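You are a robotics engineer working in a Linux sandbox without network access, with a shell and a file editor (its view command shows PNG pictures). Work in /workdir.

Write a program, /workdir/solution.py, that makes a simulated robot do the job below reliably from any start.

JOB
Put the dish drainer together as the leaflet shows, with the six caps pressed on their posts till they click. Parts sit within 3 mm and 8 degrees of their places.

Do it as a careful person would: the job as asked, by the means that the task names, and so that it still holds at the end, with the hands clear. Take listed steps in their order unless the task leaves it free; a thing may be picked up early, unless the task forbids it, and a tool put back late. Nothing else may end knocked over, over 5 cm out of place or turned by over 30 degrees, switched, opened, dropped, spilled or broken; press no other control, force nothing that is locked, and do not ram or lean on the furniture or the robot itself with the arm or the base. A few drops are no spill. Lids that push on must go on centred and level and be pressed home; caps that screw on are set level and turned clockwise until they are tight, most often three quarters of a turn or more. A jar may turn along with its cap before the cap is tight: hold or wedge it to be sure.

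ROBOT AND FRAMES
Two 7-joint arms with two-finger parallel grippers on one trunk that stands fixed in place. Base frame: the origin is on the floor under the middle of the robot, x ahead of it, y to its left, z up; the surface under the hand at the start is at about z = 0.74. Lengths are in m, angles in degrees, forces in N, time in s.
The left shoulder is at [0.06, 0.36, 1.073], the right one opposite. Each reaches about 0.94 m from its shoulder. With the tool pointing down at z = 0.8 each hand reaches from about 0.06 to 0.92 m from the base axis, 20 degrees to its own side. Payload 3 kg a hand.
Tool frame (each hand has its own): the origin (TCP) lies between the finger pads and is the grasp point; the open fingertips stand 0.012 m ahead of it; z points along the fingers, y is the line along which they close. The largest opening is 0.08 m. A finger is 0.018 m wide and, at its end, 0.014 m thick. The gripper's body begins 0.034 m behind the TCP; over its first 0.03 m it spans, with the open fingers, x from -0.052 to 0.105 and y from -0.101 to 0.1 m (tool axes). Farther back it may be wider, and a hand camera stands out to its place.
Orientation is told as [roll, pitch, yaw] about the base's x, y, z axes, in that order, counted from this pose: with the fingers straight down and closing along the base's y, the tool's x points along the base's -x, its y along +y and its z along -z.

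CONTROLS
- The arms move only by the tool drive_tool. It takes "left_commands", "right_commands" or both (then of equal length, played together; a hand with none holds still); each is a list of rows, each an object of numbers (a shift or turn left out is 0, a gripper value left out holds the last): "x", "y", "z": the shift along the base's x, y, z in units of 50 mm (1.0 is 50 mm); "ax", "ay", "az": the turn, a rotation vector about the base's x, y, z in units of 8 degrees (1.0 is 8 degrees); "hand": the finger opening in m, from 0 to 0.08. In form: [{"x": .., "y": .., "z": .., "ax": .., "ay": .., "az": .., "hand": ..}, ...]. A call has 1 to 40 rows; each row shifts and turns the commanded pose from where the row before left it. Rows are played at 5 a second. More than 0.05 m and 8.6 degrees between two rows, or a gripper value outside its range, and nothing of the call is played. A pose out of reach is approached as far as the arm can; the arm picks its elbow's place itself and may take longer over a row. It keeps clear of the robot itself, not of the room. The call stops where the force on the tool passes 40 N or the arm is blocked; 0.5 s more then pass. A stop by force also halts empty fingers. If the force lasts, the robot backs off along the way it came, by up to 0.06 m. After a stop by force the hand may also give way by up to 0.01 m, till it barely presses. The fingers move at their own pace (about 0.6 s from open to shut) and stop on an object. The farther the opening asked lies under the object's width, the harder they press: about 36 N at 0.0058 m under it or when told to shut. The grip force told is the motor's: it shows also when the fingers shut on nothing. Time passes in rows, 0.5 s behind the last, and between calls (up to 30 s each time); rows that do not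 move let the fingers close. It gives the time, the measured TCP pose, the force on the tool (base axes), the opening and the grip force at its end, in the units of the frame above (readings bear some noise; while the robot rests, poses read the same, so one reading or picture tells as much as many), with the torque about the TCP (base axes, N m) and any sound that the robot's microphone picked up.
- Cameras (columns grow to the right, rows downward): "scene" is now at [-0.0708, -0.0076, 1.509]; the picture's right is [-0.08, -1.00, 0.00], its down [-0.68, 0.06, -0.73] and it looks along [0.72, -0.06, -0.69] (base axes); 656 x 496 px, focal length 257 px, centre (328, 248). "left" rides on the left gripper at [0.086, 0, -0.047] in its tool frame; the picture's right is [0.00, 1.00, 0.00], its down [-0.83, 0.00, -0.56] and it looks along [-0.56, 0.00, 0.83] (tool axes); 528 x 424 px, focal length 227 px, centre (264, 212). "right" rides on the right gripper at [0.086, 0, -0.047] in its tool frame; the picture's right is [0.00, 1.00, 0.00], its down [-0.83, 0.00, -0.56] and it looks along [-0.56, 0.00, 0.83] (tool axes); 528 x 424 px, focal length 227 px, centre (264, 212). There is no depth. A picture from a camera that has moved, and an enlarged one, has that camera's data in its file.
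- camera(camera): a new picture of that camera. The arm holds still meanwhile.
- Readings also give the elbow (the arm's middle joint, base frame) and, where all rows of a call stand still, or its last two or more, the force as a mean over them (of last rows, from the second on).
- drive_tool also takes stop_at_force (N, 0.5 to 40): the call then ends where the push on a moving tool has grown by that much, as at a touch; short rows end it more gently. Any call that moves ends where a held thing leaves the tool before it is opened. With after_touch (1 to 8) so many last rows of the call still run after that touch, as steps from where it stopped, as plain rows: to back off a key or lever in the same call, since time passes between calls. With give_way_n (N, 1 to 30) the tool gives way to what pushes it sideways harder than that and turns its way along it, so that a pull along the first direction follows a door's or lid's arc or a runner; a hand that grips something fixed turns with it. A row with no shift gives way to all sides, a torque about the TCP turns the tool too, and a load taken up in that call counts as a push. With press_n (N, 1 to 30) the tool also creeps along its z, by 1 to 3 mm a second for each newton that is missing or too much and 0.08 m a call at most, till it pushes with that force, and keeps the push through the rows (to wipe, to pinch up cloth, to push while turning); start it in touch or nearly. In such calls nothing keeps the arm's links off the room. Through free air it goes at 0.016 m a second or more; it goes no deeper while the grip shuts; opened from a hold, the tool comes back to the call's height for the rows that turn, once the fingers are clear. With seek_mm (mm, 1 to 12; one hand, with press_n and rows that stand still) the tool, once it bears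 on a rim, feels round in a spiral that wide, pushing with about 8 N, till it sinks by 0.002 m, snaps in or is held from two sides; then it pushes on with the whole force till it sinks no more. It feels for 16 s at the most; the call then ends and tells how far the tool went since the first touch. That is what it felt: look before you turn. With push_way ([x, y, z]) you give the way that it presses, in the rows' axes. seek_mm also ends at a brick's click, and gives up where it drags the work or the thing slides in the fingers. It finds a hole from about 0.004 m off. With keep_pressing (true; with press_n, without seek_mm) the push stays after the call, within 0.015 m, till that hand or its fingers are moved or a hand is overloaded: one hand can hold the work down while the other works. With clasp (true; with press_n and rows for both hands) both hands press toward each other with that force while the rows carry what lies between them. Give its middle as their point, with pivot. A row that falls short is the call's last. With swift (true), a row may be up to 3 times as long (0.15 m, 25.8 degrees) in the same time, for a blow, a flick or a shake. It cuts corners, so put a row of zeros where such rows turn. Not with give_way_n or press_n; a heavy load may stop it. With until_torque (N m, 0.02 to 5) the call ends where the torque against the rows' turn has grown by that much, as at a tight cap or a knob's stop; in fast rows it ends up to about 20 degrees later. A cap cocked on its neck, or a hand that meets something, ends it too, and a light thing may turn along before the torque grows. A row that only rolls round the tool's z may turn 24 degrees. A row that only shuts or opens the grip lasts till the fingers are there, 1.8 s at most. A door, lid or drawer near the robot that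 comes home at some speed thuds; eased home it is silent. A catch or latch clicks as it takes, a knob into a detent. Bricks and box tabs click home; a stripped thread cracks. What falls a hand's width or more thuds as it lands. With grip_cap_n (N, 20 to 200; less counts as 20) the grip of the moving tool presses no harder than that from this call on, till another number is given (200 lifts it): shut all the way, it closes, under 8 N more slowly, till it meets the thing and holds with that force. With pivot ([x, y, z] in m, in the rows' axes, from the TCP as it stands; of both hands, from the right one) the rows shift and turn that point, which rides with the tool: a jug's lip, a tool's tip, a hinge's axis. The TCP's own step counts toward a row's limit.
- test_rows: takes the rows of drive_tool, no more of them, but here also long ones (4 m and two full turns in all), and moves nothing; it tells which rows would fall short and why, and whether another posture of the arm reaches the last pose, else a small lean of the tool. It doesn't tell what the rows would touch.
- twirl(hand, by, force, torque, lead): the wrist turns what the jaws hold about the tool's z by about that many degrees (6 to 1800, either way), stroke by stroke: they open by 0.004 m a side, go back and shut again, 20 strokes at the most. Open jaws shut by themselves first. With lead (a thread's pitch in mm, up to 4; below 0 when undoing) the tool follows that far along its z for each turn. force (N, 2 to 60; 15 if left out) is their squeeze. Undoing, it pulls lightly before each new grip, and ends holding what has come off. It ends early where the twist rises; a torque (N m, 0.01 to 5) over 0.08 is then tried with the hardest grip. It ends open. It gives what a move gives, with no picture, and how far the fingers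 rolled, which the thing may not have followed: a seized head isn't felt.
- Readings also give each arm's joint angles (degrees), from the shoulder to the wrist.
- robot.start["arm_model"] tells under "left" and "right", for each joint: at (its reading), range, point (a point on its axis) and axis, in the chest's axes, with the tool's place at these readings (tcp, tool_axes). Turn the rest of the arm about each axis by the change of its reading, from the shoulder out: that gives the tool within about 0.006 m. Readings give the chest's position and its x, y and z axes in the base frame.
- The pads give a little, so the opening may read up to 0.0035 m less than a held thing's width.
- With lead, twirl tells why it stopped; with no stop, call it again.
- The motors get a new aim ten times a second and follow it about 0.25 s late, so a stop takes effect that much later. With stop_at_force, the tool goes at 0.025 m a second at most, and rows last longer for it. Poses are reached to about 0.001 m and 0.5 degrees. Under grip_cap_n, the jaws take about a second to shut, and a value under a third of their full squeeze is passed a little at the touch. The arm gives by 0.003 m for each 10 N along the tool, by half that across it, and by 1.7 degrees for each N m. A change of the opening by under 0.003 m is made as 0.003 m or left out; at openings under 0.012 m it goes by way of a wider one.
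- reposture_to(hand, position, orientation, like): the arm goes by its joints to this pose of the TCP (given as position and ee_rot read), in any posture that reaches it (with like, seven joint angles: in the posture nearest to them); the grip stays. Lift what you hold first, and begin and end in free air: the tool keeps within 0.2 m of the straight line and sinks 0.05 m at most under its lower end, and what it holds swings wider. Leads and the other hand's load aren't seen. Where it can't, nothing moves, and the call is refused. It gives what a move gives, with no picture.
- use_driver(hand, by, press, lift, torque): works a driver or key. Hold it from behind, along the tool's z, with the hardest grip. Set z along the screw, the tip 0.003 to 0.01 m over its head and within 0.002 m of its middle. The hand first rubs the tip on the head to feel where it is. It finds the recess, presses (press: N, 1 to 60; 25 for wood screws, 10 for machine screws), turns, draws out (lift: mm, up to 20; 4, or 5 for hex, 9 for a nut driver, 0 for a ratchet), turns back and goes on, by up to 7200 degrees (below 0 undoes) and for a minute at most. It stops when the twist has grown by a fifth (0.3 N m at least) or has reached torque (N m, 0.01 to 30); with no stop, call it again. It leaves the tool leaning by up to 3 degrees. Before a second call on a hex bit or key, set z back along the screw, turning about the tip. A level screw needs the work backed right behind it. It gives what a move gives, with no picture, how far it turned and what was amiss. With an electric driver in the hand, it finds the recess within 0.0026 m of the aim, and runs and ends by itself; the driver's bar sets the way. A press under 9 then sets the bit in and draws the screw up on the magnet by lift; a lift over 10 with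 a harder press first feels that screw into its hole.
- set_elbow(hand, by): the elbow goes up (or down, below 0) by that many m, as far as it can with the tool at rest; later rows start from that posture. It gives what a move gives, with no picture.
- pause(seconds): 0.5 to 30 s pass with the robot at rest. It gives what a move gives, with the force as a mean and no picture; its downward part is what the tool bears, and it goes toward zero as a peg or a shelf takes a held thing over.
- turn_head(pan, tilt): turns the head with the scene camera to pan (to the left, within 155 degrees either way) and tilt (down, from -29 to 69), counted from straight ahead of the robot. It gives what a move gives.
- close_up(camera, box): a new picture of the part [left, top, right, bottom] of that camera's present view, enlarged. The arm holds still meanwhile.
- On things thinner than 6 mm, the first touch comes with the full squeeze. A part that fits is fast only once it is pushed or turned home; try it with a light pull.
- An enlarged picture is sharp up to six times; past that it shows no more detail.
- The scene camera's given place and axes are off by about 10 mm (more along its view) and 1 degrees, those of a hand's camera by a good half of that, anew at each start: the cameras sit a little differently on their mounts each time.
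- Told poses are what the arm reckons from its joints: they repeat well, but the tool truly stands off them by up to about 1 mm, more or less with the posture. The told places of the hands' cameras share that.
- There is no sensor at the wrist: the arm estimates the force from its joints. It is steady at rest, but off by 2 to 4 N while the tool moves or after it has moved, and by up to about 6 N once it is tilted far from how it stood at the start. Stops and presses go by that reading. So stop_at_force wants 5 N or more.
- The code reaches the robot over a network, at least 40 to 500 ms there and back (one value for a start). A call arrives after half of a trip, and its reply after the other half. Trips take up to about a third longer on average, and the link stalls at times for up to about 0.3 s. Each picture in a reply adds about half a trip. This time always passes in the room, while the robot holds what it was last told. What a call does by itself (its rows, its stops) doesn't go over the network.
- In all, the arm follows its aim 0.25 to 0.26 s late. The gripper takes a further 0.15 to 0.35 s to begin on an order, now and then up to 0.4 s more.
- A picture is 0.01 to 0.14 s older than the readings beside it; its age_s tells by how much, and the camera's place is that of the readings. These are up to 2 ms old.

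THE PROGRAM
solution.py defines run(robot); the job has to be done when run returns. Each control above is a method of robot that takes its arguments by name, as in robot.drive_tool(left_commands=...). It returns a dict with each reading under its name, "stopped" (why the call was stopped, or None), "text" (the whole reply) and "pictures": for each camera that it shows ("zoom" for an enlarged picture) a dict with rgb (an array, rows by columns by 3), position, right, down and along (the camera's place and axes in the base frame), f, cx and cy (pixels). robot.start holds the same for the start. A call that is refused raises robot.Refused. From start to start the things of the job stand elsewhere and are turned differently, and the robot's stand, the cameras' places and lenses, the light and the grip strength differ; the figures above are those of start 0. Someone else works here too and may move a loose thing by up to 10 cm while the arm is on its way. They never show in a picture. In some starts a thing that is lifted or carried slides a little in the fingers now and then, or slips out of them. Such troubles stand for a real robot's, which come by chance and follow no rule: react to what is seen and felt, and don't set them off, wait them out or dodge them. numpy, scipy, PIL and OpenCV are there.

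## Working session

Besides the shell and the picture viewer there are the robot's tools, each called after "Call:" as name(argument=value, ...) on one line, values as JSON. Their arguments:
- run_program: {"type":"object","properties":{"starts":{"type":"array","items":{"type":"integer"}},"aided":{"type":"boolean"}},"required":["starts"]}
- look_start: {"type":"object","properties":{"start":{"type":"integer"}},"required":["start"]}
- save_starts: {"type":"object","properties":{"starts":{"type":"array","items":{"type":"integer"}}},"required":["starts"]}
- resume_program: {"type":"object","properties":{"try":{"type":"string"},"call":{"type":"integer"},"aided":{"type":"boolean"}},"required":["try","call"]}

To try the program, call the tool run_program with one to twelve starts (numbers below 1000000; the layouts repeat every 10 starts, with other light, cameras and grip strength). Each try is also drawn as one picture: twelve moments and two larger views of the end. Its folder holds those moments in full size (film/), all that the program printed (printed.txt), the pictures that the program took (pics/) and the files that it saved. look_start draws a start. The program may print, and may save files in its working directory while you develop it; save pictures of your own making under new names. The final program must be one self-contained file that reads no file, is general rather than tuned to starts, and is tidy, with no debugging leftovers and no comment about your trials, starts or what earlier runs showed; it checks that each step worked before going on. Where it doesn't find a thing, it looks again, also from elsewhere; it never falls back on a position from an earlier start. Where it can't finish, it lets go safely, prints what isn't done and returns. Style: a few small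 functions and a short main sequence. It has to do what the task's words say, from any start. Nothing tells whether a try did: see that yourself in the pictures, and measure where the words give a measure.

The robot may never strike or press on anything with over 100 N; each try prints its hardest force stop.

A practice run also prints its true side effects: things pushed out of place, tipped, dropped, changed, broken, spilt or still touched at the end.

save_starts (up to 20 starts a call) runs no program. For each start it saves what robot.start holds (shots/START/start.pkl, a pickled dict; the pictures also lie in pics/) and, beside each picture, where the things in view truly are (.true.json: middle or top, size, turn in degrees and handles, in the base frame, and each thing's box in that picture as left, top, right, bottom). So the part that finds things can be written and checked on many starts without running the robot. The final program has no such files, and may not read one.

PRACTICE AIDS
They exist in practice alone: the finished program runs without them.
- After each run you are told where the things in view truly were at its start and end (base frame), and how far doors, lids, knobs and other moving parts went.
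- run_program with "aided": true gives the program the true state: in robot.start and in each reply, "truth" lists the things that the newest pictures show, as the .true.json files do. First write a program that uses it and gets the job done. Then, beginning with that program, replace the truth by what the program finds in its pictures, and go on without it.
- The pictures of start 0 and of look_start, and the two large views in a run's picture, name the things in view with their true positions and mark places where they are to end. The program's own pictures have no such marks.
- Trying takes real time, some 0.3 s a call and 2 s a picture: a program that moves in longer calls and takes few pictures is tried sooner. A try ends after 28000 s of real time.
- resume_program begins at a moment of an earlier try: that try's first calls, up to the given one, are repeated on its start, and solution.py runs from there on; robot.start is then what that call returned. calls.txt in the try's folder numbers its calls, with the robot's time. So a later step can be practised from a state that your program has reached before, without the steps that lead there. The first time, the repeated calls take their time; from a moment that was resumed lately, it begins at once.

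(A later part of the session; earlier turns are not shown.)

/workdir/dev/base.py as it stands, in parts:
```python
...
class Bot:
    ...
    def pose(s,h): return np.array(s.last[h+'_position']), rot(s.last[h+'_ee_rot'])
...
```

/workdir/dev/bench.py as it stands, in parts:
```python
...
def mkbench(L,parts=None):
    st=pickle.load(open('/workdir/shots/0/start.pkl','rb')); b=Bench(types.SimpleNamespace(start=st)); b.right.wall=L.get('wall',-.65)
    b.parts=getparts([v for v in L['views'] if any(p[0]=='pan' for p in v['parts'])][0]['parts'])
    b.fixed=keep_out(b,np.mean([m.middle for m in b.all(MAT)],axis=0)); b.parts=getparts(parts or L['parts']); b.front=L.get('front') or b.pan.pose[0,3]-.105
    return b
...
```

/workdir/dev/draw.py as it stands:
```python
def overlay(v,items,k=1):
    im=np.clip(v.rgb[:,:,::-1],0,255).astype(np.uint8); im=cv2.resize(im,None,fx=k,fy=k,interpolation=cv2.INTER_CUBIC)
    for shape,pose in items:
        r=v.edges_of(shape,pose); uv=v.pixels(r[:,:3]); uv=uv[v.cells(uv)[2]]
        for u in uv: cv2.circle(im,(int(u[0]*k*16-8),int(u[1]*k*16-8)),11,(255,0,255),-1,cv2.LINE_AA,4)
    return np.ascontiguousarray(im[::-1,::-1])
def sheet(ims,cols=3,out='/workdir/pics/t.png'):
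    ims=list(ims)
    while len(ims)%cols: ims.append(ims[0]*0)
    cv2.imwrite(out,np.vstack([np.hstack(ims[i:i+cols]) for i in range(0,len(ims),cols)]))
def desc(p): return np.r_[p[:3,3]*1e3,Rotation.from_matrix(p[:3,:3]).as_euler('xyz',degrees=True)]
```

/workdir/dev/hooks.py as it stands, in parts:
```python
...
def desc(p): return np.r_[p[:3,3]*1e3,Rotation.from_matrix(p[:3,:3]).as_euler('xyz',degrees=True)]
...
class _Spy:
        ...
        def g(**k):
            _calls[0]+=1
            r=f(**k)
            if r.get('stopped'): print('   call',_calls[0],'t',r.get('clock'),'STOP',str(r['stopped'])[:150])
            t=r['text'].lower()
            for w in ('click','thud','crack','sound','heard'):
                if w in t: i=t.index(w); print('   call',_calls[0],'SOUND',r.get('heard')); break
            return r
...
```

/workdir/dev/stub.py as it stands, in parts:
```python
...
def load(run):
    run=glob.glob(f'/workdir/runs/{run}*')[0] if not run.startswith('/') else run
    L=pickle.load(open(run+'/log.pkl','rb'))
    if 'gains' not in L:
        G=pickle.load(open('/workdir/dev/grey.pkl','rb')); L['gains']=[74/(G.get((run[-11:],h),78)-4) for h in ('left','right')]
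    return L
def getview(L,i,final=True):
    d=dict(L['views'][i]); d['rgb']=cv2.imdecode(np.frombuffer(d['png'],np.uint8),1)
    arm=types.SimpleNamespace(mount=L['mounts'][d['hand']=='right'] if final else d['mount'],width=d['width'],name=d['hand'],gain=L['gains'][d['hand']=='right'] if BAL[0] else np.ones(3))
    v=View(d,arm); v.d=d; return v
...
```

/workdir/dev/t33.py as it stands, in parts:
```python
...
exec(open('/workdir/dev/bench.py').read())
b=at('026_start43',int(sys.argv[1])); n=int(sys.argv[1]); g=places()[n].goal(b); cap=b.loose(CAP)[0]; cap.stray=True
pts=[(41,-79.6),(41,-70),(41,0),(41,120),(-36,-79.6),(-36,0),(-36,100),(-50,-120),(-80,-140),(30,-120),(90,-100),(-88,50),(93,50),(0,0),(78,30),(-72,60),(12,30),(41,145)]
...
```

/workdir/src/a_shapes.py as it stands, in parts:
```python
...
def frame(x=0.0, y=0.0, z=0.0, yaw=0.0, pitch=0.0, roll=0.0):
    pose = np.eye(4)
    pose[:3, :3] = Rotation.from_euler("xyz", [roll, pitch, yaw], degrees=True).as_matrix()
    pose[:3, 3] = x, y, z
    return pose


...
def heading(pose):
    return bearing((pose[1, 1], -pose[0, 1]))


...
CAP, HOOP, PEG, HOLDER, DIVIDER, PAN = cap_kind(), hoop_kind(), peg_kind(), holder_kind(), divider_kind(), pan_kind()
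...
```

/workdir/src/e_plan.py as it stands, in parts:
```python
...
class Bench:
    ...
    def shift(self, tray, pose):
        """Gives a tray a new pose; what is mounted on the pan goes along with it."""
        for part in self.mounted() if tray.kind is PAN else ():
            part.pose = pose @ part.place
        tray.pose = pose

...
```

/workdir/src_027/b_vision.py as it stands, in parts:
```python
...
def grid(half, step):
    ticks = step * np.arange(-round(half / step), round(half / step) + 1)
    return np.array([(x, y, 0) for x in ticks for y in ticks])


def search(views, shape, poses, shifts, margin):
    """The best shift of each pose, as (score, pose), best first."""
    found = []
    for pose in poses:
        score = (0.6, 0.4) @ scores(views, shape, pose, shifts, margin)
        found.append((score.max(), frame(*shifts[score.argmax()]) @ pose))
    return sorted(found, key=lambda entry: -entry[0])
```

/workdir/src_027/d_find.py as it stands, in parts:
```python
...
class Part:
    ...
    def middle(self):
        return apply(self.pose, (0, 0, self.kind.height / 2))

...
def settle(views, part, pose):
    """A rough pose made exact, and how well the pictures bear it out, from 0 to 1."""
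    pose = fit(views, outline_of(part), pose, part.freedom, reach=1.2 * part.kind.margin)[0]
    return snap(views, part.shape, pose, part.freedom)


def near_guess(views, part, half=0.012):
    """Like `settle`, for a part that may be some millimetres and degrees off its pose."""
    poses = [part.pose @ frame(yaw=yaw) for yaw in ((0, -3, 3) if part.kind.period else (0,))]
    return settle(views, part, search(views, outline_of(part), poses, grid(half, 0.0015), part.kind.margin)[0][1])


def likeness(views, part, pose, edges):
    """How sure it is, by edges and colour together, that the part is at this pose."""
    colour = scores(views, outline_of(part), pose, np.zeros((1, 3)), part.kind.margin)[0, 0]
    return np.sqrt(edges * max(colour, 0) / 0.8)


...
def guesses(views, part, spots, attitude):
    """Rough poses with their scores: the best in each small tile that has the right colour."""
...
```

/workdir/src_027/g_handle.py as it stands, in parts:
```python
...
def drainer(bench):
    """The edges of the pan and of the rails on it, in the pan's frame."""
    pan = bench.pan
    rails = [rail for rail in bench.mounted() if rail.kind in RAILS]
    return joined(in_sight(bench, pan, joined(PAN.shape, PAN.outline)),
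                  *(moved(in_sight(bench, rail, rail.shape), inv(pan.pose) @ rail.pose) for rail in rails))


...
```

```bash
cd /workdir; cat src/b_vision.py; cat dev/key.sh; cat dev/t35.py; cat dev/bench.py; cat dev/hooks.py | head -120
```

```text
# ---------------------------------------------------------------- seeing

def ramp(value, low, high):
    return np.clip((value - low) / (high - low), 0, 1)


def colour_maps(rgb):
    """How well each pixel matches each of the six colours."""
    red, green, blue = np.log(rgb + 4).transpose(2, 0, 1)
    warm, gold = red - green, green - blue
    wood = ramp(warm + gold, 0.45, 0.7)
    yellow = ramp(gold - warm, 0.17, 0.33) * ramp(warm, 0.0, 0.1) * ramp(gold, 0.35, 0.5) * ramp(green, 3.2, 3.8)
    glaring = ramp(gold - warm, 0.0, 0.12) * ramp(warm + gold, 0.15, 0.4) * ramp(green, 3.8, 4.6)
    return np.stack([
        np.maximum(ramp(warm, -0.15, -0.4), 0.45 * ramp(warm, -0.03, -0.13) * ramp(gold - warm, 0.05, 0.15)),
        np.maximum(yellow, 0.45 * glaring),
        ramp(gold - warm, 0.09, 0.0) * np.maximum(ramp(warm, 0.16, 0.3) * ramp(green, 2.7, 3.3), 0.45 * ramp(warm, 0.0, 0.1)),
        ramp(warm, 0.3, 0.2) * ramp(warm, -0.2, -0.1) * ramp(gold, 0.55, 0.4) * ramp(green + 2 * gold, 4.5, 4.9),
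        1 - wood, wood])


class View:
    """A picture of a hand camera, with the pose of the tool when it was taken."""

    def __init__(self, picture, arm):
        told = frame(*picture["position"])
        axes = np.column_stack([picture[axis] for axis in ("right", "down", "along")])
        told[:3, :3] = Rotation.from_matrix(axes).as_matrix()
        self.arm, self.tool = arm, told @ inv(MOUNT)
        self.focal, self.centre = picture["f"], np.array([picture["cx"], picture["cy"]])
        self.rgb = cv2.GaussianBlur(picture["rgb"].astype(np.float32), (0, 0), 0.7)
        self.size = np.array(self.rgb.shape[1::-1])
        self.clear = np.ones(self.rgb.shape[:2], np.uint8)
        for box in finger_boxes(arm.width + 0.002):
            corners = self.pixels(apply(self.tool, np.maximum(list(product(*box.T)), (0.004, -1, -1))))
            cv2.fillConvexPoly(self.clear, cv2.convexHull(corners.astype(np.int32)), 0)

    @cached_property
    def colours(self):
        return colour_maps(self.rgb * self.arm.gain)

    @property
    def camera(self):
        return self.tool @ self.arm.mount

    def pixels(self, points):
        local = apply(inv(self.camera), points)
        return self.centre + self.focal * local[..., :2] / np.maximum(local[..., 2:], 0.005)

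    def cells(self, pixels):
        """Row and column of these pixels, and whether each is in the picture and off the fingers."""
        column, row = np.moveaxis(np.clip(pixels, 0, self.size - 1).astype(int), -1, 0)
        return row, column, ((pixels > 2) & (pixels < self.size - 2)).all(-1) & (self.clear[row, column] > 0)

    def colour_at(self, points, colour):
        row, column, seen = self.cells(self.pixels(points))
        return self.colours[colour, row, column] * seen, seen

    def cover(self, spheres):
        """Leaves what these spheres hide out of all searches."""
        for pixel, depth, radius in zip(self.pixels(spheres[:, :3]), apply(inv(self.camera), spheres[:, :3])[:, 2], spheres[:, 3]):
            if depth > 0.02:
                cv2.circle(self.clear, pixel.astype(int).tolist(), int(self.focal * radius / depth) + 1, 0, -1)

    def edges_of(self, shape, pose):
        return moved(shape, pose)(self.camera[:3, 3])

    def trace(self, rows, reach):
        """Looks across each model edge for the real one, about `reach` far.

        Gives the model points in view, for each the plane through the camera and the edge found
        (its normal, in camera axes), and how sure each find is.
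        """
        rows = rows[self.cells(self.pixels(rows[:, :3]))[2]]
        points = rows[:, :3]
        if not len(rows):
            return points, points, np.zeros(0)
        start = self.pixels(points)
        way = unit(self.pixels(points + 1e-4 * rows[:, 3:6]) - start)
        across = way[:, ::-1] * (-1, 1)
        across *= np.where(dot(across, self.pixels(points + 1e-4 * rows[:, 6:9]) - start) < 0, -1, 1)[:, None]
        spread = np.clip(reach * self.focal / apply(inv(self.camera), points)[:, 2], 1.2, 30)
        steps = np.arange(-round(2.4 * spread.max()) - 4, round(2.4 * spread.max()) + 5) / 2
        line = start[:, None] + steps[:, None] * across[:, None]
        strip = sum(cv2.remap(self.rgb, (line + side * way[:, None] - 0.5).astype(np.float32), None,
                              cv2.INTER_LINEAR, borderMode=cv2.BORDER_REPLICATE) for side in (-1, 0, 1)) / 3
        row, column, seen = self.cells(line)
        match = self.colours[rows[:, 11:].astype(int), row, column]
        change = (strip[:, 2:] - strip[:, :-2])[:, 2:-2]
        deeper = np.minimum(np.arange(6, len(steps)) + round(self.focal / 120), len(steps) - 1)
        slope, inside, outside = norm(change, axis=2), np.maximum(match[:, 6:], match[:, deeper]), match[:, :-6]
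        sure = ramp(inside, -0.05, 0.45) * ramp(slope, 2, 7) * seen[:, 3:-3]
        sure *= np.where((rows[:, 10:11] > 0) & (change.sum(2) < 0), 0, 1)
        sure[:, 1:-1] *= (slope[:, 1:-1] >= slope[:, 2:]) & (slope[:, 1:-1] > slope[:, :-2])
        sure[:, [0, -1]] = 0
        merit = sure * np.sqrt(slope) * (1 + inside) * (1 - 0.75 * rows[:, 9:10] * outside)
        merit *= np.exp(-0.5 * (steps[3:-3] / spread[:, None]) ** 2)
        each, best = np.arange(len(rows)), merit.argmax(1).clip(1, merit.shape[1] - 2)
        before, peak, after = (slope[each, best + k] for k in (-1, 0, 1))
        offset = steps[3:-3][best] + np.clip(0.25 * (before - after) / np.minimum(before - 2 * peak + after, -1e-6), -1, 1)
        found = (start + offset[:, None] * across - self.centre) / self.focal
        return points, unit(np.c_[across, -dot(across, found)]), sure[each, best]


def misses(view, points, planes):
    """How far model points lie off their edges, and the size of a pixel at each."""
    local = apply(inv(view.camera), points)
    return dot(local, planes), local[:, 2] / view.focal


def weights(miss, pixel, sure, reach):
    return sure / (1 + (miss / np.maximum(0.35 * reach, 0.5 * pixel)) ** 2) ** 2 / (0.0002 ** 2 + pixel ** 2)


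def leverage(view, points, planes, pivot):
    """How the misses grow with a twist of the points in the frame `pivot`."""
    normals = planes @ (inv(pivot) @ view.camera)[:3, :3].T
    return np.c_[normals, np.cross(apply(inv(pivot), points), normals)]


def prior(freedom):
    """Weights for six spreads: three shifts in mm, three turns in degrees."""
    return (np.maximum(freedom, 1e-4) * np.repeat([0.001, np.pi / 180], 3)) ** -2.0


def support(views, shape, pose):
    """The share of a shape's edges in view that the pictures bear out."""
    hits = []
    for view in views:
        points, planes, sure = view.trace(view.edges_of(shape, pose), 0.0008)
        miss, pixel = misses(view, points, planes)
        hits += list(sure * (abs(miss) < np.maximum(0.0005, 0.8 * pixel)))
    return sum(hits) / (len(hits) + 6)


def fit(views, shape, pose, freedom, pivot=None, reach=0.003):
    """Moves a pose, as far as its freedom in the frame `pivot` lets it, onto the edges seen."""
    pivot = frame(*pose[:3, 3]) if pivot is None else pivot
    local, stiffness, total = inv(pivot) @ pose, prior(freedom), np.zeros(6)
    for now in np.geomspace(reach, 0.0006, 6):
        start = pose
        traces = [(view, *view.trace(view.edges_of(shape, pose), now)) for view in views]
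        for _ in range(3):
            matrix, pull = np.diag(stiffness), stiffness * total
            for view, points, planes, sure in traces:
                points = apply(pose @ inv(start), points)
                miss, pixel = misses(view, points, planes)
                lever = leverage(view, points, planes, pivot)
                weighted = lever.T * weights(miss, pixel, sure, now)
                matrix, pull = matrix + weighted @ lever, pull + weighted @ miss
            total = total - np.linalg.solve(matrix, pull)
            pose = pivot @ twist(total) @ local
    return pose, support(views, shape, pose)


def scores(views, shape, pose, shifts, margin):
    """Two scores for each shift of a pose, from the pixels `margin` to both sides of its edges.

    The first tells whether the part's colour ends at its outline, the second whether the
    picture changes across all of its edges.
    """
    total, count = 0.0, 0.0
    for view in views:
        rows = thinned(view.edges_of(shape, pose), 120)
        sight = rows[:, :3] - view.camera[:3, 3]
        step = unit(np.cross(rows[:, 3:6], sight))
        step *= (np.sign(dot(step, rows[:, 6:9])) * np.maximum(margin, 1.2 * norm(sight, axis=1) / view.focal))[:, None]
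        inner, outer = (view.cells(view.pixels(rows[:, :3] + side * step + shifts[:, None])) for side in (1, -1))
        inside, outside = (view.colours[rows[:, 11].astype(int), row, column] for row, column, _ in (inner, outer))
        change = norm(view.rgb[inner[:2]] - view.rgb[outer[:2]], axis=-1)
        counted = np.array([rows[:, 9], np.ones(len(rows))])[:, None]
        used = counted * (inner[2] & outer[2])
        total = total + (used * [inside - 0.8 * outside - 0.2, inside * ramp(change, 3, 30)]).sum(2)
        count = count + np.maximum(used.sum(2), 0.5 * counted.sum(2)) + 1
    return total / count


def grid(half, step):
    ticks = step * np.arange(-round(half / step), round(half / step) + 1)
    return np.array([(x, y, 0) for x in ticks for y in ticks])


def search(views, shape, poses, shifts, margin):
    """The best shift of each pose, as (score, pose), best first."""
    found = []
    for pose in poses:
        score = (0.6, 0.4) @ scores(views, shape, pose, shifts, margin)
        found.append((score.max(), frame(*shifts[score.argmax()]) @ pose))
    return sorted(found, key=lambda entry: -entry[0])
#!/bin/bash
# key.sh RUN [from] [n]: condensed trouble log
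grep -E "EMULATED|TROUBLE|NO WAY|closer|relocate pan|STOP|Traceback|Error|call [0-9]+ cost .* put \[.{25,40} -?[4-9][0-9]\.[0-9 ]* +-?[0-9.]+ *\]$|cost [0-9.]+ [1-9]" runs/$1*/log.txt | grep -v "changed by as much" | sed -E 's/([0-9])\.[0-9]*([] ])/\1\2/g; s/ +/ /g; s/\[ /[/g; s/ \]/]/g; s/did not get where it was sent/stopped/; s/stopped in row.*hand\): //;s/EMULATED //;s/TROUBLE the/T/' | grep -v "^T .* arm stopped" | uniq | tail -n +${2:-1} | head -${3:-40} | cut -c1-105
# rough grips on logged NO WAY cases:  RUN:view:kind
exec(open('/workdir/dev/bench.py').read())
import collections
def case(a):
    r,i,name=a.split(':'); L=load('027_start'+r); i=int(i)
    E=L['views'][i+4]['parts'] if i+4<len(L['views']) else L['parts']; b=mkbench(L,E)
    c=getview(L,i+1).camera; aim=c[:3,3]+c[:3,2]*(.76-c[2,3])/c[2,2]
    p=min([p for p in b.parts if name in p.kind.name and p.place is None],key=lambda p:norm(p.middle[:2]-aim[:2])); p.stray=True
    pl=[q for q in places() if q.kind is p.kind and not any(np.allclose(q.pose,m.place) for m in b.mounted())][0]
    return b,p,pl
if __name__=='__main__':
  for a in sys.argv[1:]:
    b,p,pl=case(a); t=time.time(); G=rough_grips(b,p); t1=time.time()-t; obs=b.obstacles(p); st=collections.Counter(); best=[]
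    for g,arm in product(G,b.arms):
        T=p.pose@g.pose
        if effort(arm,T)==np.inf: st['reach']+=1; continue
        if crowding(arm,T,g.shutting,obs)==np.inf: st['crowd']+=1; best.append((arm.room(T,g.opening,obs),arm,T,g)); continue
        if crowding_to_take(arm,p,g,T,obs)==np.inf: st['lift']+=1; continue
        st['ok']+=1
    t2=time.time(); m=rescue(b,[p]); print(a,desc(inv(b.pan.pose)@p.pose).round(),len(G),round(t1),dict(st),said(m),round(time.time()-t2),flush=True)
    if not st['ok']:
        for r,arm,T,g in sorted(best,key=lambda e:-e[0])[:3]: print('    ',tdesc(T).round(),round(g.opening,3),why(arm,T,g.opening,b,p))
exec(open('/workdir/dev/stub.py').read())
def log(*a): pass
def mkbench(L,parts=None):
    st=pickle.load(open('/workdir/shots/0/start.pkl','rb')); b=Bench(types.SimpleNamespace(start=st)); b.right.wall=L.get('wall',-.65)
    b.parts=getparts([v for v in L['views'] if any(p[0]=='pan' for p in v['parts'])][0]['parts'])
    b.fixed=keep_out(b,np.mean([m.middle for m in b.all(MAT)],axis=0)); b.parts=getparts(parts or L['parts']); b.front=L.get('front') or b.pan.pose[0,3]-.105
    return b
def state(L,n): return [s for s in L['states'] if sum(p[2] is not None for p in s['parts'])==n][0]
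def at(run,n):
    L=load(run); return mkbench(L,[(e[0],np.array(e[1]),None if e[2] is None else np.array(e[2])) for e in state(L,n)['parts']])
confirmed=lambda *a: True
def said(m): return m and f"{m.take.arm.name} c{m.cost:.1f} take{m.take.cost:.1f} rest{m.put.goal.cost} {tdesc(m.take.tool).round()} put {tdesc(m.put.tool).round()} drop{m.put.drop:.3f} o{m.grip.opening:.3f} s{m.grip.slide:.3f}"
def why(arm,pose,opening,b,skip):
    out=[]
    for name,o in [(p.kind.name,p.body) for p in b.parts if p is not skip]+[('fixed',b.fixed)]:
        local=apply(inv(pose),o[:,:3]); boxes=np.vstack([PALM,finger_boxes(opening)])
        d=norm(np.maximum(np.maximum(boxes[:,0]-local[:,None],local[:,None]-boxes[:,1]),0),axis=2)-o[:,3:]
        out.append((round(d.min()*1e3,1),name,int(d.min(0).argmin())))
    w=arm.wrist(pose); _,r,low=apply(pose,PALM_CORNERS).min(0)
    out+= [(round((low-TABLE-.006)*1e3,1),'table',0),(round((r-arm.wall)*1e3,1),'wall',0),(round((w[1]-.08-arm.wall)*1e3,1),'wristwall',0)]
    o=min(out); return f"{o[0]} {o[1]}{o[2]} reach {arm.spare_reach(pose):.3f} w {arm.wound(pose):.0f}"
def lay(b,kind,A,xy):
    body=body_at(kind,A); return frame(*(xy-body[:,:2].mean(0)),b.floor(np.r_[xy,0])-(body[:,2]-body[:,3]).min())@A
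import warnings; warnings.simplefilter('ignore')


# ================================================================ dev hooks
import pickle as _pickle, time as _time, traceback as _tb, types as _types
np.set_printoptions(precision=2, suppress=True, linewidth=200)
def desc(p): return np.r_[p[:3,3]*1e3,Rotation.from_matrix(p[:3,:3]).as_euler('xyz',degrees=True)]
def tdesc(p): return desc(p@np.diag([-1.,1,-1,1]))
_LOG={'views':[],'states':[]}
_calls=[0]
import sys,io; _OUT=io.StringIO()
class _Spy:
    def __init__(s,r): s._r=r; s.start=r.start; s.Refused=r.Refused
    def __getattr__(s,n):
        f=getattr(s._r,n)
        def g(**k):
            _calls[0]+=1
            r=f(**k)
            if r.get('stopped'): print('   call',_calls[0],'t',r.get('clock'),'STOP',str(r['stopped'])[:150])
            t=r['text'].lower()
            for w in ('click','thud','crack','sound','heard'):
                if w in t: i=t.index(w); print('   call',_calls[0],'SOUND',r.get('heard')); break
            return r
        return g
_vinit=View.__init__
def _vi(s,picture,arm):
    _vinit(s,picture,arm); s.id=len(_LOG['views'])
    d={k:v for k,v in picture.items() if k!='rgb'}; d['png']=cv2.imencode('.png',picture['rgb'])[1].tobytes()
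    d.update(hand=arm.name,width=arm.width,mount=arm.mount,call=_calls[0],hold=arm.hold if arm.load else None,
             parts=[(p.kind.name,p.pose,p.place,p is arm.load) for p in _B[0].parts])
    _LOG['views'].append(d)
View.__init__=_vi
_B=[None]
_binit=Bench.__init__
def _bi(s,robot): _binit(s,robot); _B[0]=s
Bench.__init__=_bi
_cal=calibrate
def calibrate(arm,views,parts):
    try: _cal(arm,views,parts)
    finally: print('cal',arm.name,[v.id for v in views],desc(inv(MOUNT)@arm.mount),arm.gain,np.array([[support([v],p.shape,p.pose) for p in parts] for v in views]).mean(1))
_run=run
def run(robot):
    t=_time.time(); _so=sys.stdout; sys.stdout=_OUT
    try: _run(_Spy(robot))
    except Exception: print(_tb.format_exc())
    finally:
        _LOG['parts']=[(p.kind.name,p.pose,p.place) for p in _B[0].parts]
        _LOG['fixed']=_B[0].fixed; _LOG['front']=_B[0].front; _LOG['mounts']=[a.mount for a in _B[0].arms]; _LOG['gains']=[a.gain for a in _B[0].arms]; _LOG['wall']=_B[0].right.wall
        _pickle.dump(_LOG,open('log.pkl','wb')); open('log.txt','w').write(_OUT.getvalue()); sys.stdout=_so; print('calls',_calls[0],'views',len(_LOG['views']),'real',round(_time.time()-t),'mounted',len(_B[0].mounted()),'troubles',_OUT.getvalue().count('TROUBLE'),_OUT.getvalue()[-70:].split('\n')[-2])
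def log(*a): print(*a)
_RESUME=None
def checkpoint(bench,todo):
    if not bench.mounted(): return
    _LOG['states'].append(dict(call=_calls[0],fixed=bench.fixed.round(4).tolist(),front=float(bench.front),parts=[(p.kind.name,p.pose.tolist(),None if p.place is None else p.place.tolist(),p.stray) for p in bench.parts],
        arms=[dict(gain=a.gain.tolist(),mount=a.mount.tolist(),bias=a.bias.tolist(),aim=a.aim.tolist(),wall=float(a.wall),opening=float(a.opening)) for a in bench.arms]))
def restore(bench,todo):
    if _RESUME is None: return False
    K={k.name:k for k in (PLATE_RAIL,CUP_RAIL,CAP,HOOP,PEG,HOLDER,DIVIDER,PAN,MAT)}
    bench.parts=[Part(K[e[0]],np.array(e[1]),None if e[2] is None else np.array(e[2]),snapped=e[2] is not None,stray=len(e)>3 and e[3]) for e in _RESUME['parts']]
    bench.fixed=np.array(_RESUME['fixed']); bench.front=_RESUME['front']
    todo[:]=[pl for pl in todo if not any(np.allclose(pl.pose,p.place) for p in bench.mounted())]
    for a,d in zip(bench.arms,_RESUME['arms']):
        for k,v in d.items(): setattr(a,k,np.array(v) if isinstance(v,list) else v)
    bench.left.robot.start.setdefault('pictures',{})
    for h in ('left','right'): bench.left.robot.start['pictures'][h]=dict(f=226.8,rgb=np.zeros((424,528,3)))
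    _calls[0]=_RESUME['call']
    return True
def force(arm): return arm.text[arm.text.index(arm.name+'_ft'):].split('\n')[0].split(':')[1]
```

```bash
cd /workdir; cat dev/stub.py; cat dev/show.py | head -40; grep -n "relocate pan" runs/027_start67/log.txt | head -3; n=$(grep -n "relocate pan" runs/027_start67/log.txt | head -1 | cut -d: -f1); sed -n "$((n-22)),$((n+3))p" runs/027_start67/log.txt | cut -c1-190
```

```text
import sys,types,pickle,glob,json,time,numpy as np,cv2
exec(''.join(open(f).read() for f in sorted(glob.glob('/workdir/src/[a-z]_*.py'))),globals())
np.set_printoptions(precision=2,suppress=True,linewidth=180)
def mkarm(cal=(0,)*6,w=.08):
    c=np.array(cal)*1e-3
    return types.SimpleNamespace(mount=MOUNT@twist(np.r_[c[:3],-c[3:]]),width=w,name='x',gain=np.ones(3))
exec(open('/workdir/dev/draw.py').read(),globals())
KINDS={k.name:k for k in (PLATE_RAIL,CUP_RAIL,CAP,HOOP,PEG,HOLDER,DIVIDER,PAN,MAT)}
BAL=[True]
def load(run):
    run=glob.glob(f'/workdir/runs/{run}*')[0] if not run.startswith('/') else run
    L=pickle.load(open(run+'/log.pkl','rb'))
    if 'gains' not in L:
        G=pickle.load(open('/workdir/dev/grey.pkl','rb')); L['gains']=[74/(G.get((run[-11:],h),78)-4) for h in ('left','right')]
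    return L
def getview(L,i,final=True):
    d=dict(L['views'][i]); d['rgb']=cv2.imdecode(np.frombuffer(d['png'],np.uint8),1)
    arm=types.SimpleNamespace(mount=L['mounts'][d['hand']=='right'] if final else d['mount'],width=d['width'],name=d['hand'],gain=L['gains'][d['hand']=='right'] if BAL[0] else np.ones(3))
    v=View(d,arm); v.d=d; return v
def getparts(entries): return [Part(KINDS[e[0]],e[1],e[2]) for e in entries]
def tdesc(p): return desc(p@np.diag([-1.,1,-1,1]))
def dots(v,shape,pose,k=2):
    im=overlay(v,[],k)[::-1,::-1].copy(); rows=v.edges_of(shape,pose); pts,pl,su=v.trace(rows,.0008); m,px=misses(v,pts,pl)
    for u,s_,mm,p_ in zip(v.pixels(pts),su,m,px): cv2.circle(im,(int(u[0]*k),int(u[1]*k)),2,(0,255,0) if s_>.5 and abs(mm)<max(.0005,.8*p_) else (0,0,255) if s_<.5 else (255,0,0),-1)
    return im[::-1,::-1]
# show.py RUN ids [cols] [raw] : overlays of the parts as known at the NEXT view
exec(open('/workdir/dev/stub.py').read())
L=load(sys.argv[1]); ims=[]; mode=sys.argv[4] if len(sys.argv)>4 else ''
for i in map(int,sys.argv[2].split(',')):
    v=getview(L,i); j=i+1
    while j<len(L['views']) and L['views'][j]['call']==L['views'][j-1]['call']+1: j+=1
    nxt=L['views'][j] if j<len(L['views']) and mode!='final' else None
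    E=nxt['parts'] if nxt else L['parts']; items=[]
    for e in E:
        p=Part(KINDS[e[0]],e[1])
        if nxt and e[3] and v.d['hold'] is not None: p.pose=v.tool@nxt['hold']
        items.append((p.shape,p.pose))
    im=overlay(v,[] if mode=='raw' else items); cv2.putText(im,f"{i} c{v.d['call']}",(5,18),0,.6,(0,255,255),2); ims.append(im)
sheet(ims,int(sys.argv[3]) if len(sys.argv)>3 else 3)
236:  relocate pan []
238:  relocate pan []
240:  relocate pan []
  relocate hoop [139, 140, 141, 142] [721.97 -56.62 717.    -0.2   -0.14  21.7 ] [ 732.67 -133.61  761.76  -81.92    2.52   30.89] 0.75
  closer [143, 144, 145, 146] [ 733.14 -133.46  762.16  -82.17    2.16   31.32] 0.8
slide hoop [ 733.14 -133.46  762.16  -82.17    2.16   31.32] [ -25.45 -107.01    0.  ] right [689.67 -57.28 789.63   0.     0.    31.62] 0.0 4.4 call 433
  follow [147] [ 0.49  0.41  0.13 -0.11 -0.15 -0.39] 0.73
  follow [148] [ 7.27  3.3  11.24  0.42  0.39  3.74] 0.15
TROUBLE the hoop is not where it was call 440
  tray mat [ -2.23 -12.21   0.52  -0.    -0.     5.49] 0.37 0.11
  relocate hoop [149, 150, 151, 152] [ 708.   -240.07  761.75  -82.28    1.75   31.41] [ 689.76 -215.25  764.94   84.33   -1.   -167.95] 0.74
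  closer [153, 154, 155, 156] [ 688.99 -214.8   767.97   88.11   -1.21 -168.58] 0.83
hoop right call 459 cost 10.0 0.0 [ 890.38 -344.    833.33   13.99   -0.28  -89.93] 0.024 0.0 put [684.93  33.26 863.42  14.     0.     0.24]
  follow [157] [13.45  3.13  0.04 -0.02 -0.03  5.26] 0.24
TROUBLE the hoop is not where it was call 461
  tray mat [-1.73 -6.05  0.4  -0.    0.    5.44] 0.24 0.08
  relocate hoop [158, 159, 160, 161] [ 890.36 -344.44  744.84   -0.01   -0.28  -89.93] [ 896.82 -386.08  745.32    0.33   -0.33  -84.83] 0.79
  closer [162, 163, 164, 165] [ 897.01 -385.33  745.43    0.36    0.2   -84.62] 0.78
hoop right call 480 cost 10.5 0.0 [ 896.49 -385.69  833.92   14.36    0.2   -84.62] 0.024 0.0 put [684.93  33.26 863.42  14.     0.     0.24]
  follow [166] [-0.15 -0.15  0.58 -0.13  0.15  0.33] 0.58
  grasp 167 [ 1.21  0.72 -0.47  0.04 -0.76  0.2 ] 0.66
  width 0.0054
  way 6.5 0.0 0.0 [686.14  33.38 862.95  14.     0.74   0.42]
  pan 168 [-0.63 -0.61  0.   -0.   -0.    0.07] 0.09
TROUBLE the pan is not where it was call 489
  relocate pan []
TROUBLE the pan is not to be found call 499
  relocate pan []
TROUBLE the pan is not to be found call 507
```

```bash
cd /workdir; sed -n 1,135p src/a_shapes.py
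```

```text
"""Assembles the dish drainer: rails, caps, hoops, pegs, cutlery holder, divider.

Every part is found by fitting a model of its edges to pictures of the hand cameras. It is
measured again in the fingers just above its place, and once more after it has been let go.
Lengths are in m and angles in degrees; a pose is a 4 x 4 matrix.
"""
from dataclasses import dataclass, replace
from functools import cache, cached_property
from itertools import product

import cv2
import numpy as np
from numpy.linalg import inv, norm
from scipy import ndimage
from scipy.spatial import ConvexHull, cKDTree
from scipy.spatial.transform import Rotation

TABLE = 0.740
TEAL, YELLOW, BROWN, CREAM, PLAIN, WOOD = range(6)
X, Y, UP = np.eye(3)


# ---------------------------------------------------------------- poses

def frame(x=0.0, y=0.0, z=0.0, yaw=0.0, pitch=0.0, roll=0.0):
    pose = np.eye(4)
    pose[:3, :3] = Rotation.from_euler("xyz", [roll, pitch, yaw], degrees=True).as_matrix()
    pose[:3, 3] = x, y, z
    return pose


def hand(x=0.0, y=0.0, z=0.0, yaw=0.0, pitch=0.0, roll=0.0):
    """A tool pose, its angles counted from fingers straight down."""
    return frame(x, y, z, yaw, pitch, roll) @ np.diag([-1.0, 1.0, -1.0, 1.0])


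def twist(step):
    """The pose of a shift and a rotation vector in radians."""
    pose = frame(*step[:3])
    pose[:3, :3] = Rotation.from_rotvec(step[3:]).as_matrix()
    return pose


def apply(pose, points):
    return np.asarray(points) @ pose[:3, :3].T + pose[:3, 3]


def raised(pose, height):
    pose = pose.copy()
    pose[2, 3] += height
    return pose


def at_height(pose, z):
    return raised(pose, z - pose[2, 3])


def heading(pose):
    return bearing((pose[1, 1], -pose[0, 1]))


def angle(a, b):
    return np.degrees(np.arccos(np.clip(a @ b, -1, 1)))


def tilt(pose):
    return angle(pose[:3, 2], UP)


def bearing(vector):
    return np.degrees(np.arctan2(vector[1], vector[0]))


def unit(vectors):
    return vectors / (norm(vectors, axis=-1, keepdims=True) + 1e-12)


def dot(a, b):
    return (a * b).sum(-1)


def thinned(rows, count):
    return rows[np.linspace(0, len(rows) - 1, min(len(rows), count)).astype(int)]


def along(corners, spacing):
    """Evenly spread points on a line of straight pieces, and the direction at each."""
    corners = np.asarray(corners, float)
    steps = np.diff(corners, axis=0)
    ends = np.cumsum(norm(steps, axis=1))
    count = max(2, round(ends[-1] / spacing))
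    at = (np.arange(count) + 0.5) * ends[-1] / count
    piece = np.searchsorted(ends, at)
    way = unit(steps[piece])
    return corners[piece + 1] - way * (ends[piece] - at)[:, None], way


# ---------------------------------------------------------------- edge models
# A shape is a function that lists the edges seen from an eye point. A row holds a point, the
# edge's direction, the way into the part, whether it is an outline, whether the inner side is
# the brighter one, and the part's colour.

def edge_rows(points, way, inward, outline, bright, colour):
    rows = np.zeros((len(points), 12))
    rows[:, 0:3], rows[:, 3:6], rows[:, 6:9] = points, way, inward
    rows[:, 9], rows[:, 10], rows[:, 11] = outline, bright, colour
    return rows


def placed(rows, pose):
    rows = rows.copy()
    rows[:, :9] = (rows[:, :9].reshape(-1, 3) @ pose[:3, :3].T).reshape(-1, 9)
    rows[:, :3] += pose[:3, 3]
    return rows


def creases(points, way, normals, inwards, colour):
    """Edges between two faces; a shallow one shows only as an outline."""
    sharp = dot(*normals) < 0.8

    def shape(eye):
        first, second = (dot(normal, unit(eye - points)) > 0.02 for normal in normals)
        outline = first != second
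        inward = np.where(first[:, None], *inwards)
        return edge_rows(points, way, inward, outline, 0, colour)[outline | (first & sharp)]
    return shape


def block(corners, colour, spacing=0.005):
    """A convex solid with flat faces."""
    corners = np.asarray(corners, float)
    hull, found = ConvexHull(corners), []
    for face, beside in enumerate(hull.neighbors):
        for other in beside[beside > face]:
            first, second = hull.equations[[face, other], :3]
```

```bash
cd /workdir; cat > dev/t36.py <<'E'
exec(open('/workdir/dev/bench.py').read())
L=load('027_start67'); i=169
b=mkbench(L,L['views'][i]['parts'])
for p,e in zip(b.parts,L['views'][i]['parts']): p.held=e[3]
V=[getview(L,j) for j in range(i,i+4)]
print([ (v.d['hand'],v.d['call']) for v in V], desc(b.pan.pose))
pan=b.pan; kind=replace(PAN,shape=drainer(b)); yaws=heading(pan.pose)+np.arange(-32,33,4)
model=Part(kind,None); spots=grid(.13,1.2*kind.margin)+(*pan.middle[:2],0); t=time.time()
print(kind.margin, kind.hidden, kind.foot, len(spots))
rough=[g for yaw in yaws for g in guesses(V,model,spots,frame(z=kind.foot,yaw=yaw))]
print(len(rough),time.time()-t)
for s,p in sorted(rough,key=lambda g:-g[0])[:6]:
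    q,e=settle(V,model,p); print(round(s,2),desc(p),desc(q),e,likeness(V,model,q,e))
sheet([overlay(v,[(kind.shape,pan.pose)]) for v in V],2)
E
python3 dev/t36.py
```

```text
[('left', 493), ('left', 495), ('left', 497), ('left', 499)] [645.9   40.6  740.92  -0.     0.     0.24]
0.007 -1.0 0.741 961
430 3.3122103214263916
0.43 [603.9  -18.2  741.     0.     0.    -3.76] [605.01 -22.66 741.63  -0.     0.    -3.11] 0.19174096 0.2450474277081508
0.4 [519.9  -18.2  741.     0.     0.    -3.76] [521.97 -18.02 741.79   0.     0.    -3.68] 0.12350884 0.18967683522633078
0.4 [595.5  -18.2  741.     0.     0.    -7.76] [598.26 -19.37 741.31  -0.    -0.    -5.9 ] 0.14291674 0.20875641780730742
0.4 [603.9  -26.6  741.     0.     0.     0.24] [605.63 -23.67 741.29   0.    -0.    -1.89] 0.18659207 0.23429133320173784
0.39 [645.9  -18.2  741.     0.     0.    -3.76] [637.26 -24.25 741.6   -0.     0.    -3.3 ] 0.56977105 0.31240432691976366
0.38 [519.9   -9.8  741.     0.     0.    -7.76] [522.36 -13.97 742.44  -0.    -0.    -5.76] 0.10800287 0.17717709323482664
```

View /workdir/pics/t.png

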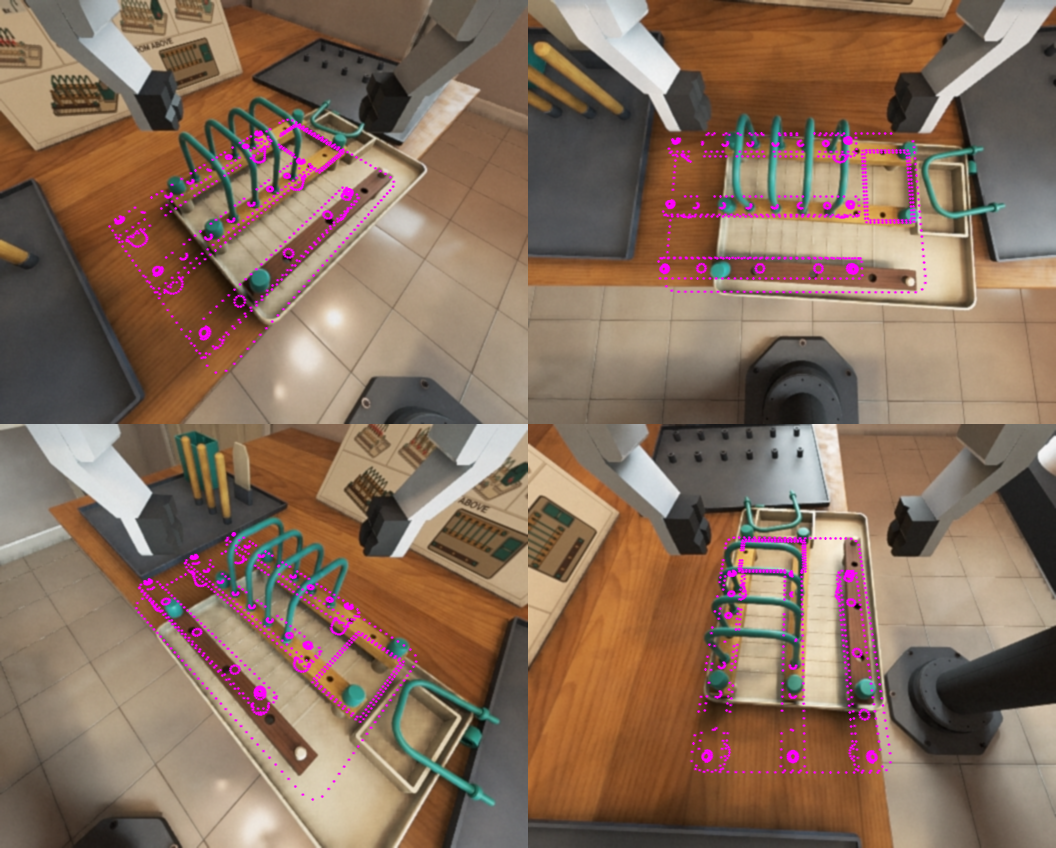

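```bash
cd /workdir; cat > dev/t36.py <<'E'
exec(open('/workdir/dev/bench.py').read())
L=load('027_start67')
rng=np.random.default_rng(0)
def find_pan(b,V):
    pan=b.pan; model=Part(replace(PAN,shape=drainer(b)),pan.pose)
    rough=search(V,model.shape,[pan.pose@frame(yaw=y) for y in range(-30,31,5)],grid(.12,.005),.004)
    fits=[near_guess(V,replace(model,pose=p)) for _,p in rough[:3]]
    return rough[:3],fits
for i in (169,173,177):
  b=mkbench(L,L['views'][i]['parts'])
  for p,e in zip(b.parts,L['views'][i]['parts']): p.held=e[3]
  V=[getview(L,j) for j in range(i,i+4)]
  if i>169: b.shift(b.pan,frame(.637,-.024,.741)@frame(*rng.uniform(-.08,.08,2),0,rng.uniform(-20,20)))
  t=time.time(); r,f=find_pan(b,V); print(desc(b.pan.pose),round(time.time()-t))
  for (s,p),(q,e) in zip(r,f): print('  ',round(s,2),desc(p),desc(q),round(e,2))
# bare pan (no rails): survey views
for run in ('027_start60','027_start65','026_start4'):
  L=load(run); i=[k for k,v in enumerate(L['views']) if any(p[0]=='pan' for p in v['parts'])][0]
  b=mkbench(L,L['views'][i]['parts']); true=b.pan.pose; V=[getview(L,j) for j in (i-2,i-1)]
  b.pan.pose=true@frame(*rng.uniform(-.08,.08,2),0,rng.uniform(-20,20))
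  r,f=find_pan(b,V); print(run,desc(true))
  for (s,p),(q,e) in zip(r,f): print('  ',round(s,2),desc(p),desc(q),round(e,2))
E
python3 dev/t36.py
```

```text
[645.9   40.6  740.92  -0.     0.     0.24] 13
   0.35 [635.9  -24.4  740.92  -0.     0.    -4.76] [636.95 -24.29 741.55  -0.     0.    -3.12] 0.61
   0.27 [640.9  -19.4  740.92  -0.     0.     0.24] [636.95 -24.29 741.55  -0.     0.    -3.12] 0.61
   0.2 [630.9  -29.4  740.92  -0.     0.    -9.76] [636.95 -24.29 741.55  -0.     0.    -3.12] 0.61
[658.91 -60.83 741.     0.     0.   -18.36] 12
   0.36 [638.91 -25.83 741.     0.     0.    -3.36] [637.15 -24.21 741.36  -0.     0.    -3.19] 0.61
   0.24 [643.91 -20.83 741.     0.     0.     1.64] [637.01 -24.23 741.39  -0.     0.    -3.13] 0.61
   0.22 [633.91 -20.83 741.     0.     0.    -8.36] [637.02 -24.23 741.39  -0.     0.    -3.13] 0.61
[559.64  26.12 741.     0.     0.    16.51] 12
   0.3 [639.64 -23.88 741.     0.     0.    -3.49] [636.92 -24.32 741.5   -0.     0.    -3.13] 0.6
   0.21 [634.64 -28.88 741.     0.     0.    -8.49] [636.92 -24.32 741.5   -0.     0.    -3.13] 0.59
   0.21 [644.64 -23.88 741.     0.     0.     1.51] [636.92 -24.31 741.51  -0.     0.    -3.13] 0.6
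027_start60 [795.15 -62.37 741.39   0.     0.     0.07]
   0.45 [792.17 -60.63 741.39   0.     0.    -3.18] [795.22 -62.35 741.37   0.     0.     0.08] 0.79
   0.44 [792.17 -65.63 741.39   0.     0.     1.82] [795.22 -62.35 741.38   0.     0.     0.08] 0.79
   0.34 [782.17 -65.63 741.39   0.     0.     6.82] [795.22 -62.35 741.38   0.     0.     0.08] 0.79
027_start65 [795.87  89.27 741.36   0.     0.    -0.11]
   0.49 [795.58  89.67 741.36   0.     0.    -0.  ] [795.91  89.3  741.34   0.     0.    -0.1 ] 0.82
   0.36 [790.58  84.67 741.36   0.     0.     5.  ] [795.91  89.3  741.34   0.     0.    -0.1 ] 0.82
   0.34 [785.58  89.67 741.36   0.     0.    -5.  ] [795.91  89.3  741.34   0.     0.    -0.1 ] 0.82
026_start4 [795.16  86.29 741.25  -0.     0.    -0.36]
   0.51 [791.88  86.31 741.25  -0.     0.    -1.17] [795.2   86.3  741.4   -0.     0.    -0.31] 0.75
   0.32 [796.88  81.31 741.25  -0.     0.     3.83] [795.2   86.3  741.41  -0.     0.    -0.31] 0.75
   0.31 [781.88  86.31 741.25  -0.     0.    -6.17] [795.18  86.3  741.42  -0.     0.    -0.31] 0.75
```

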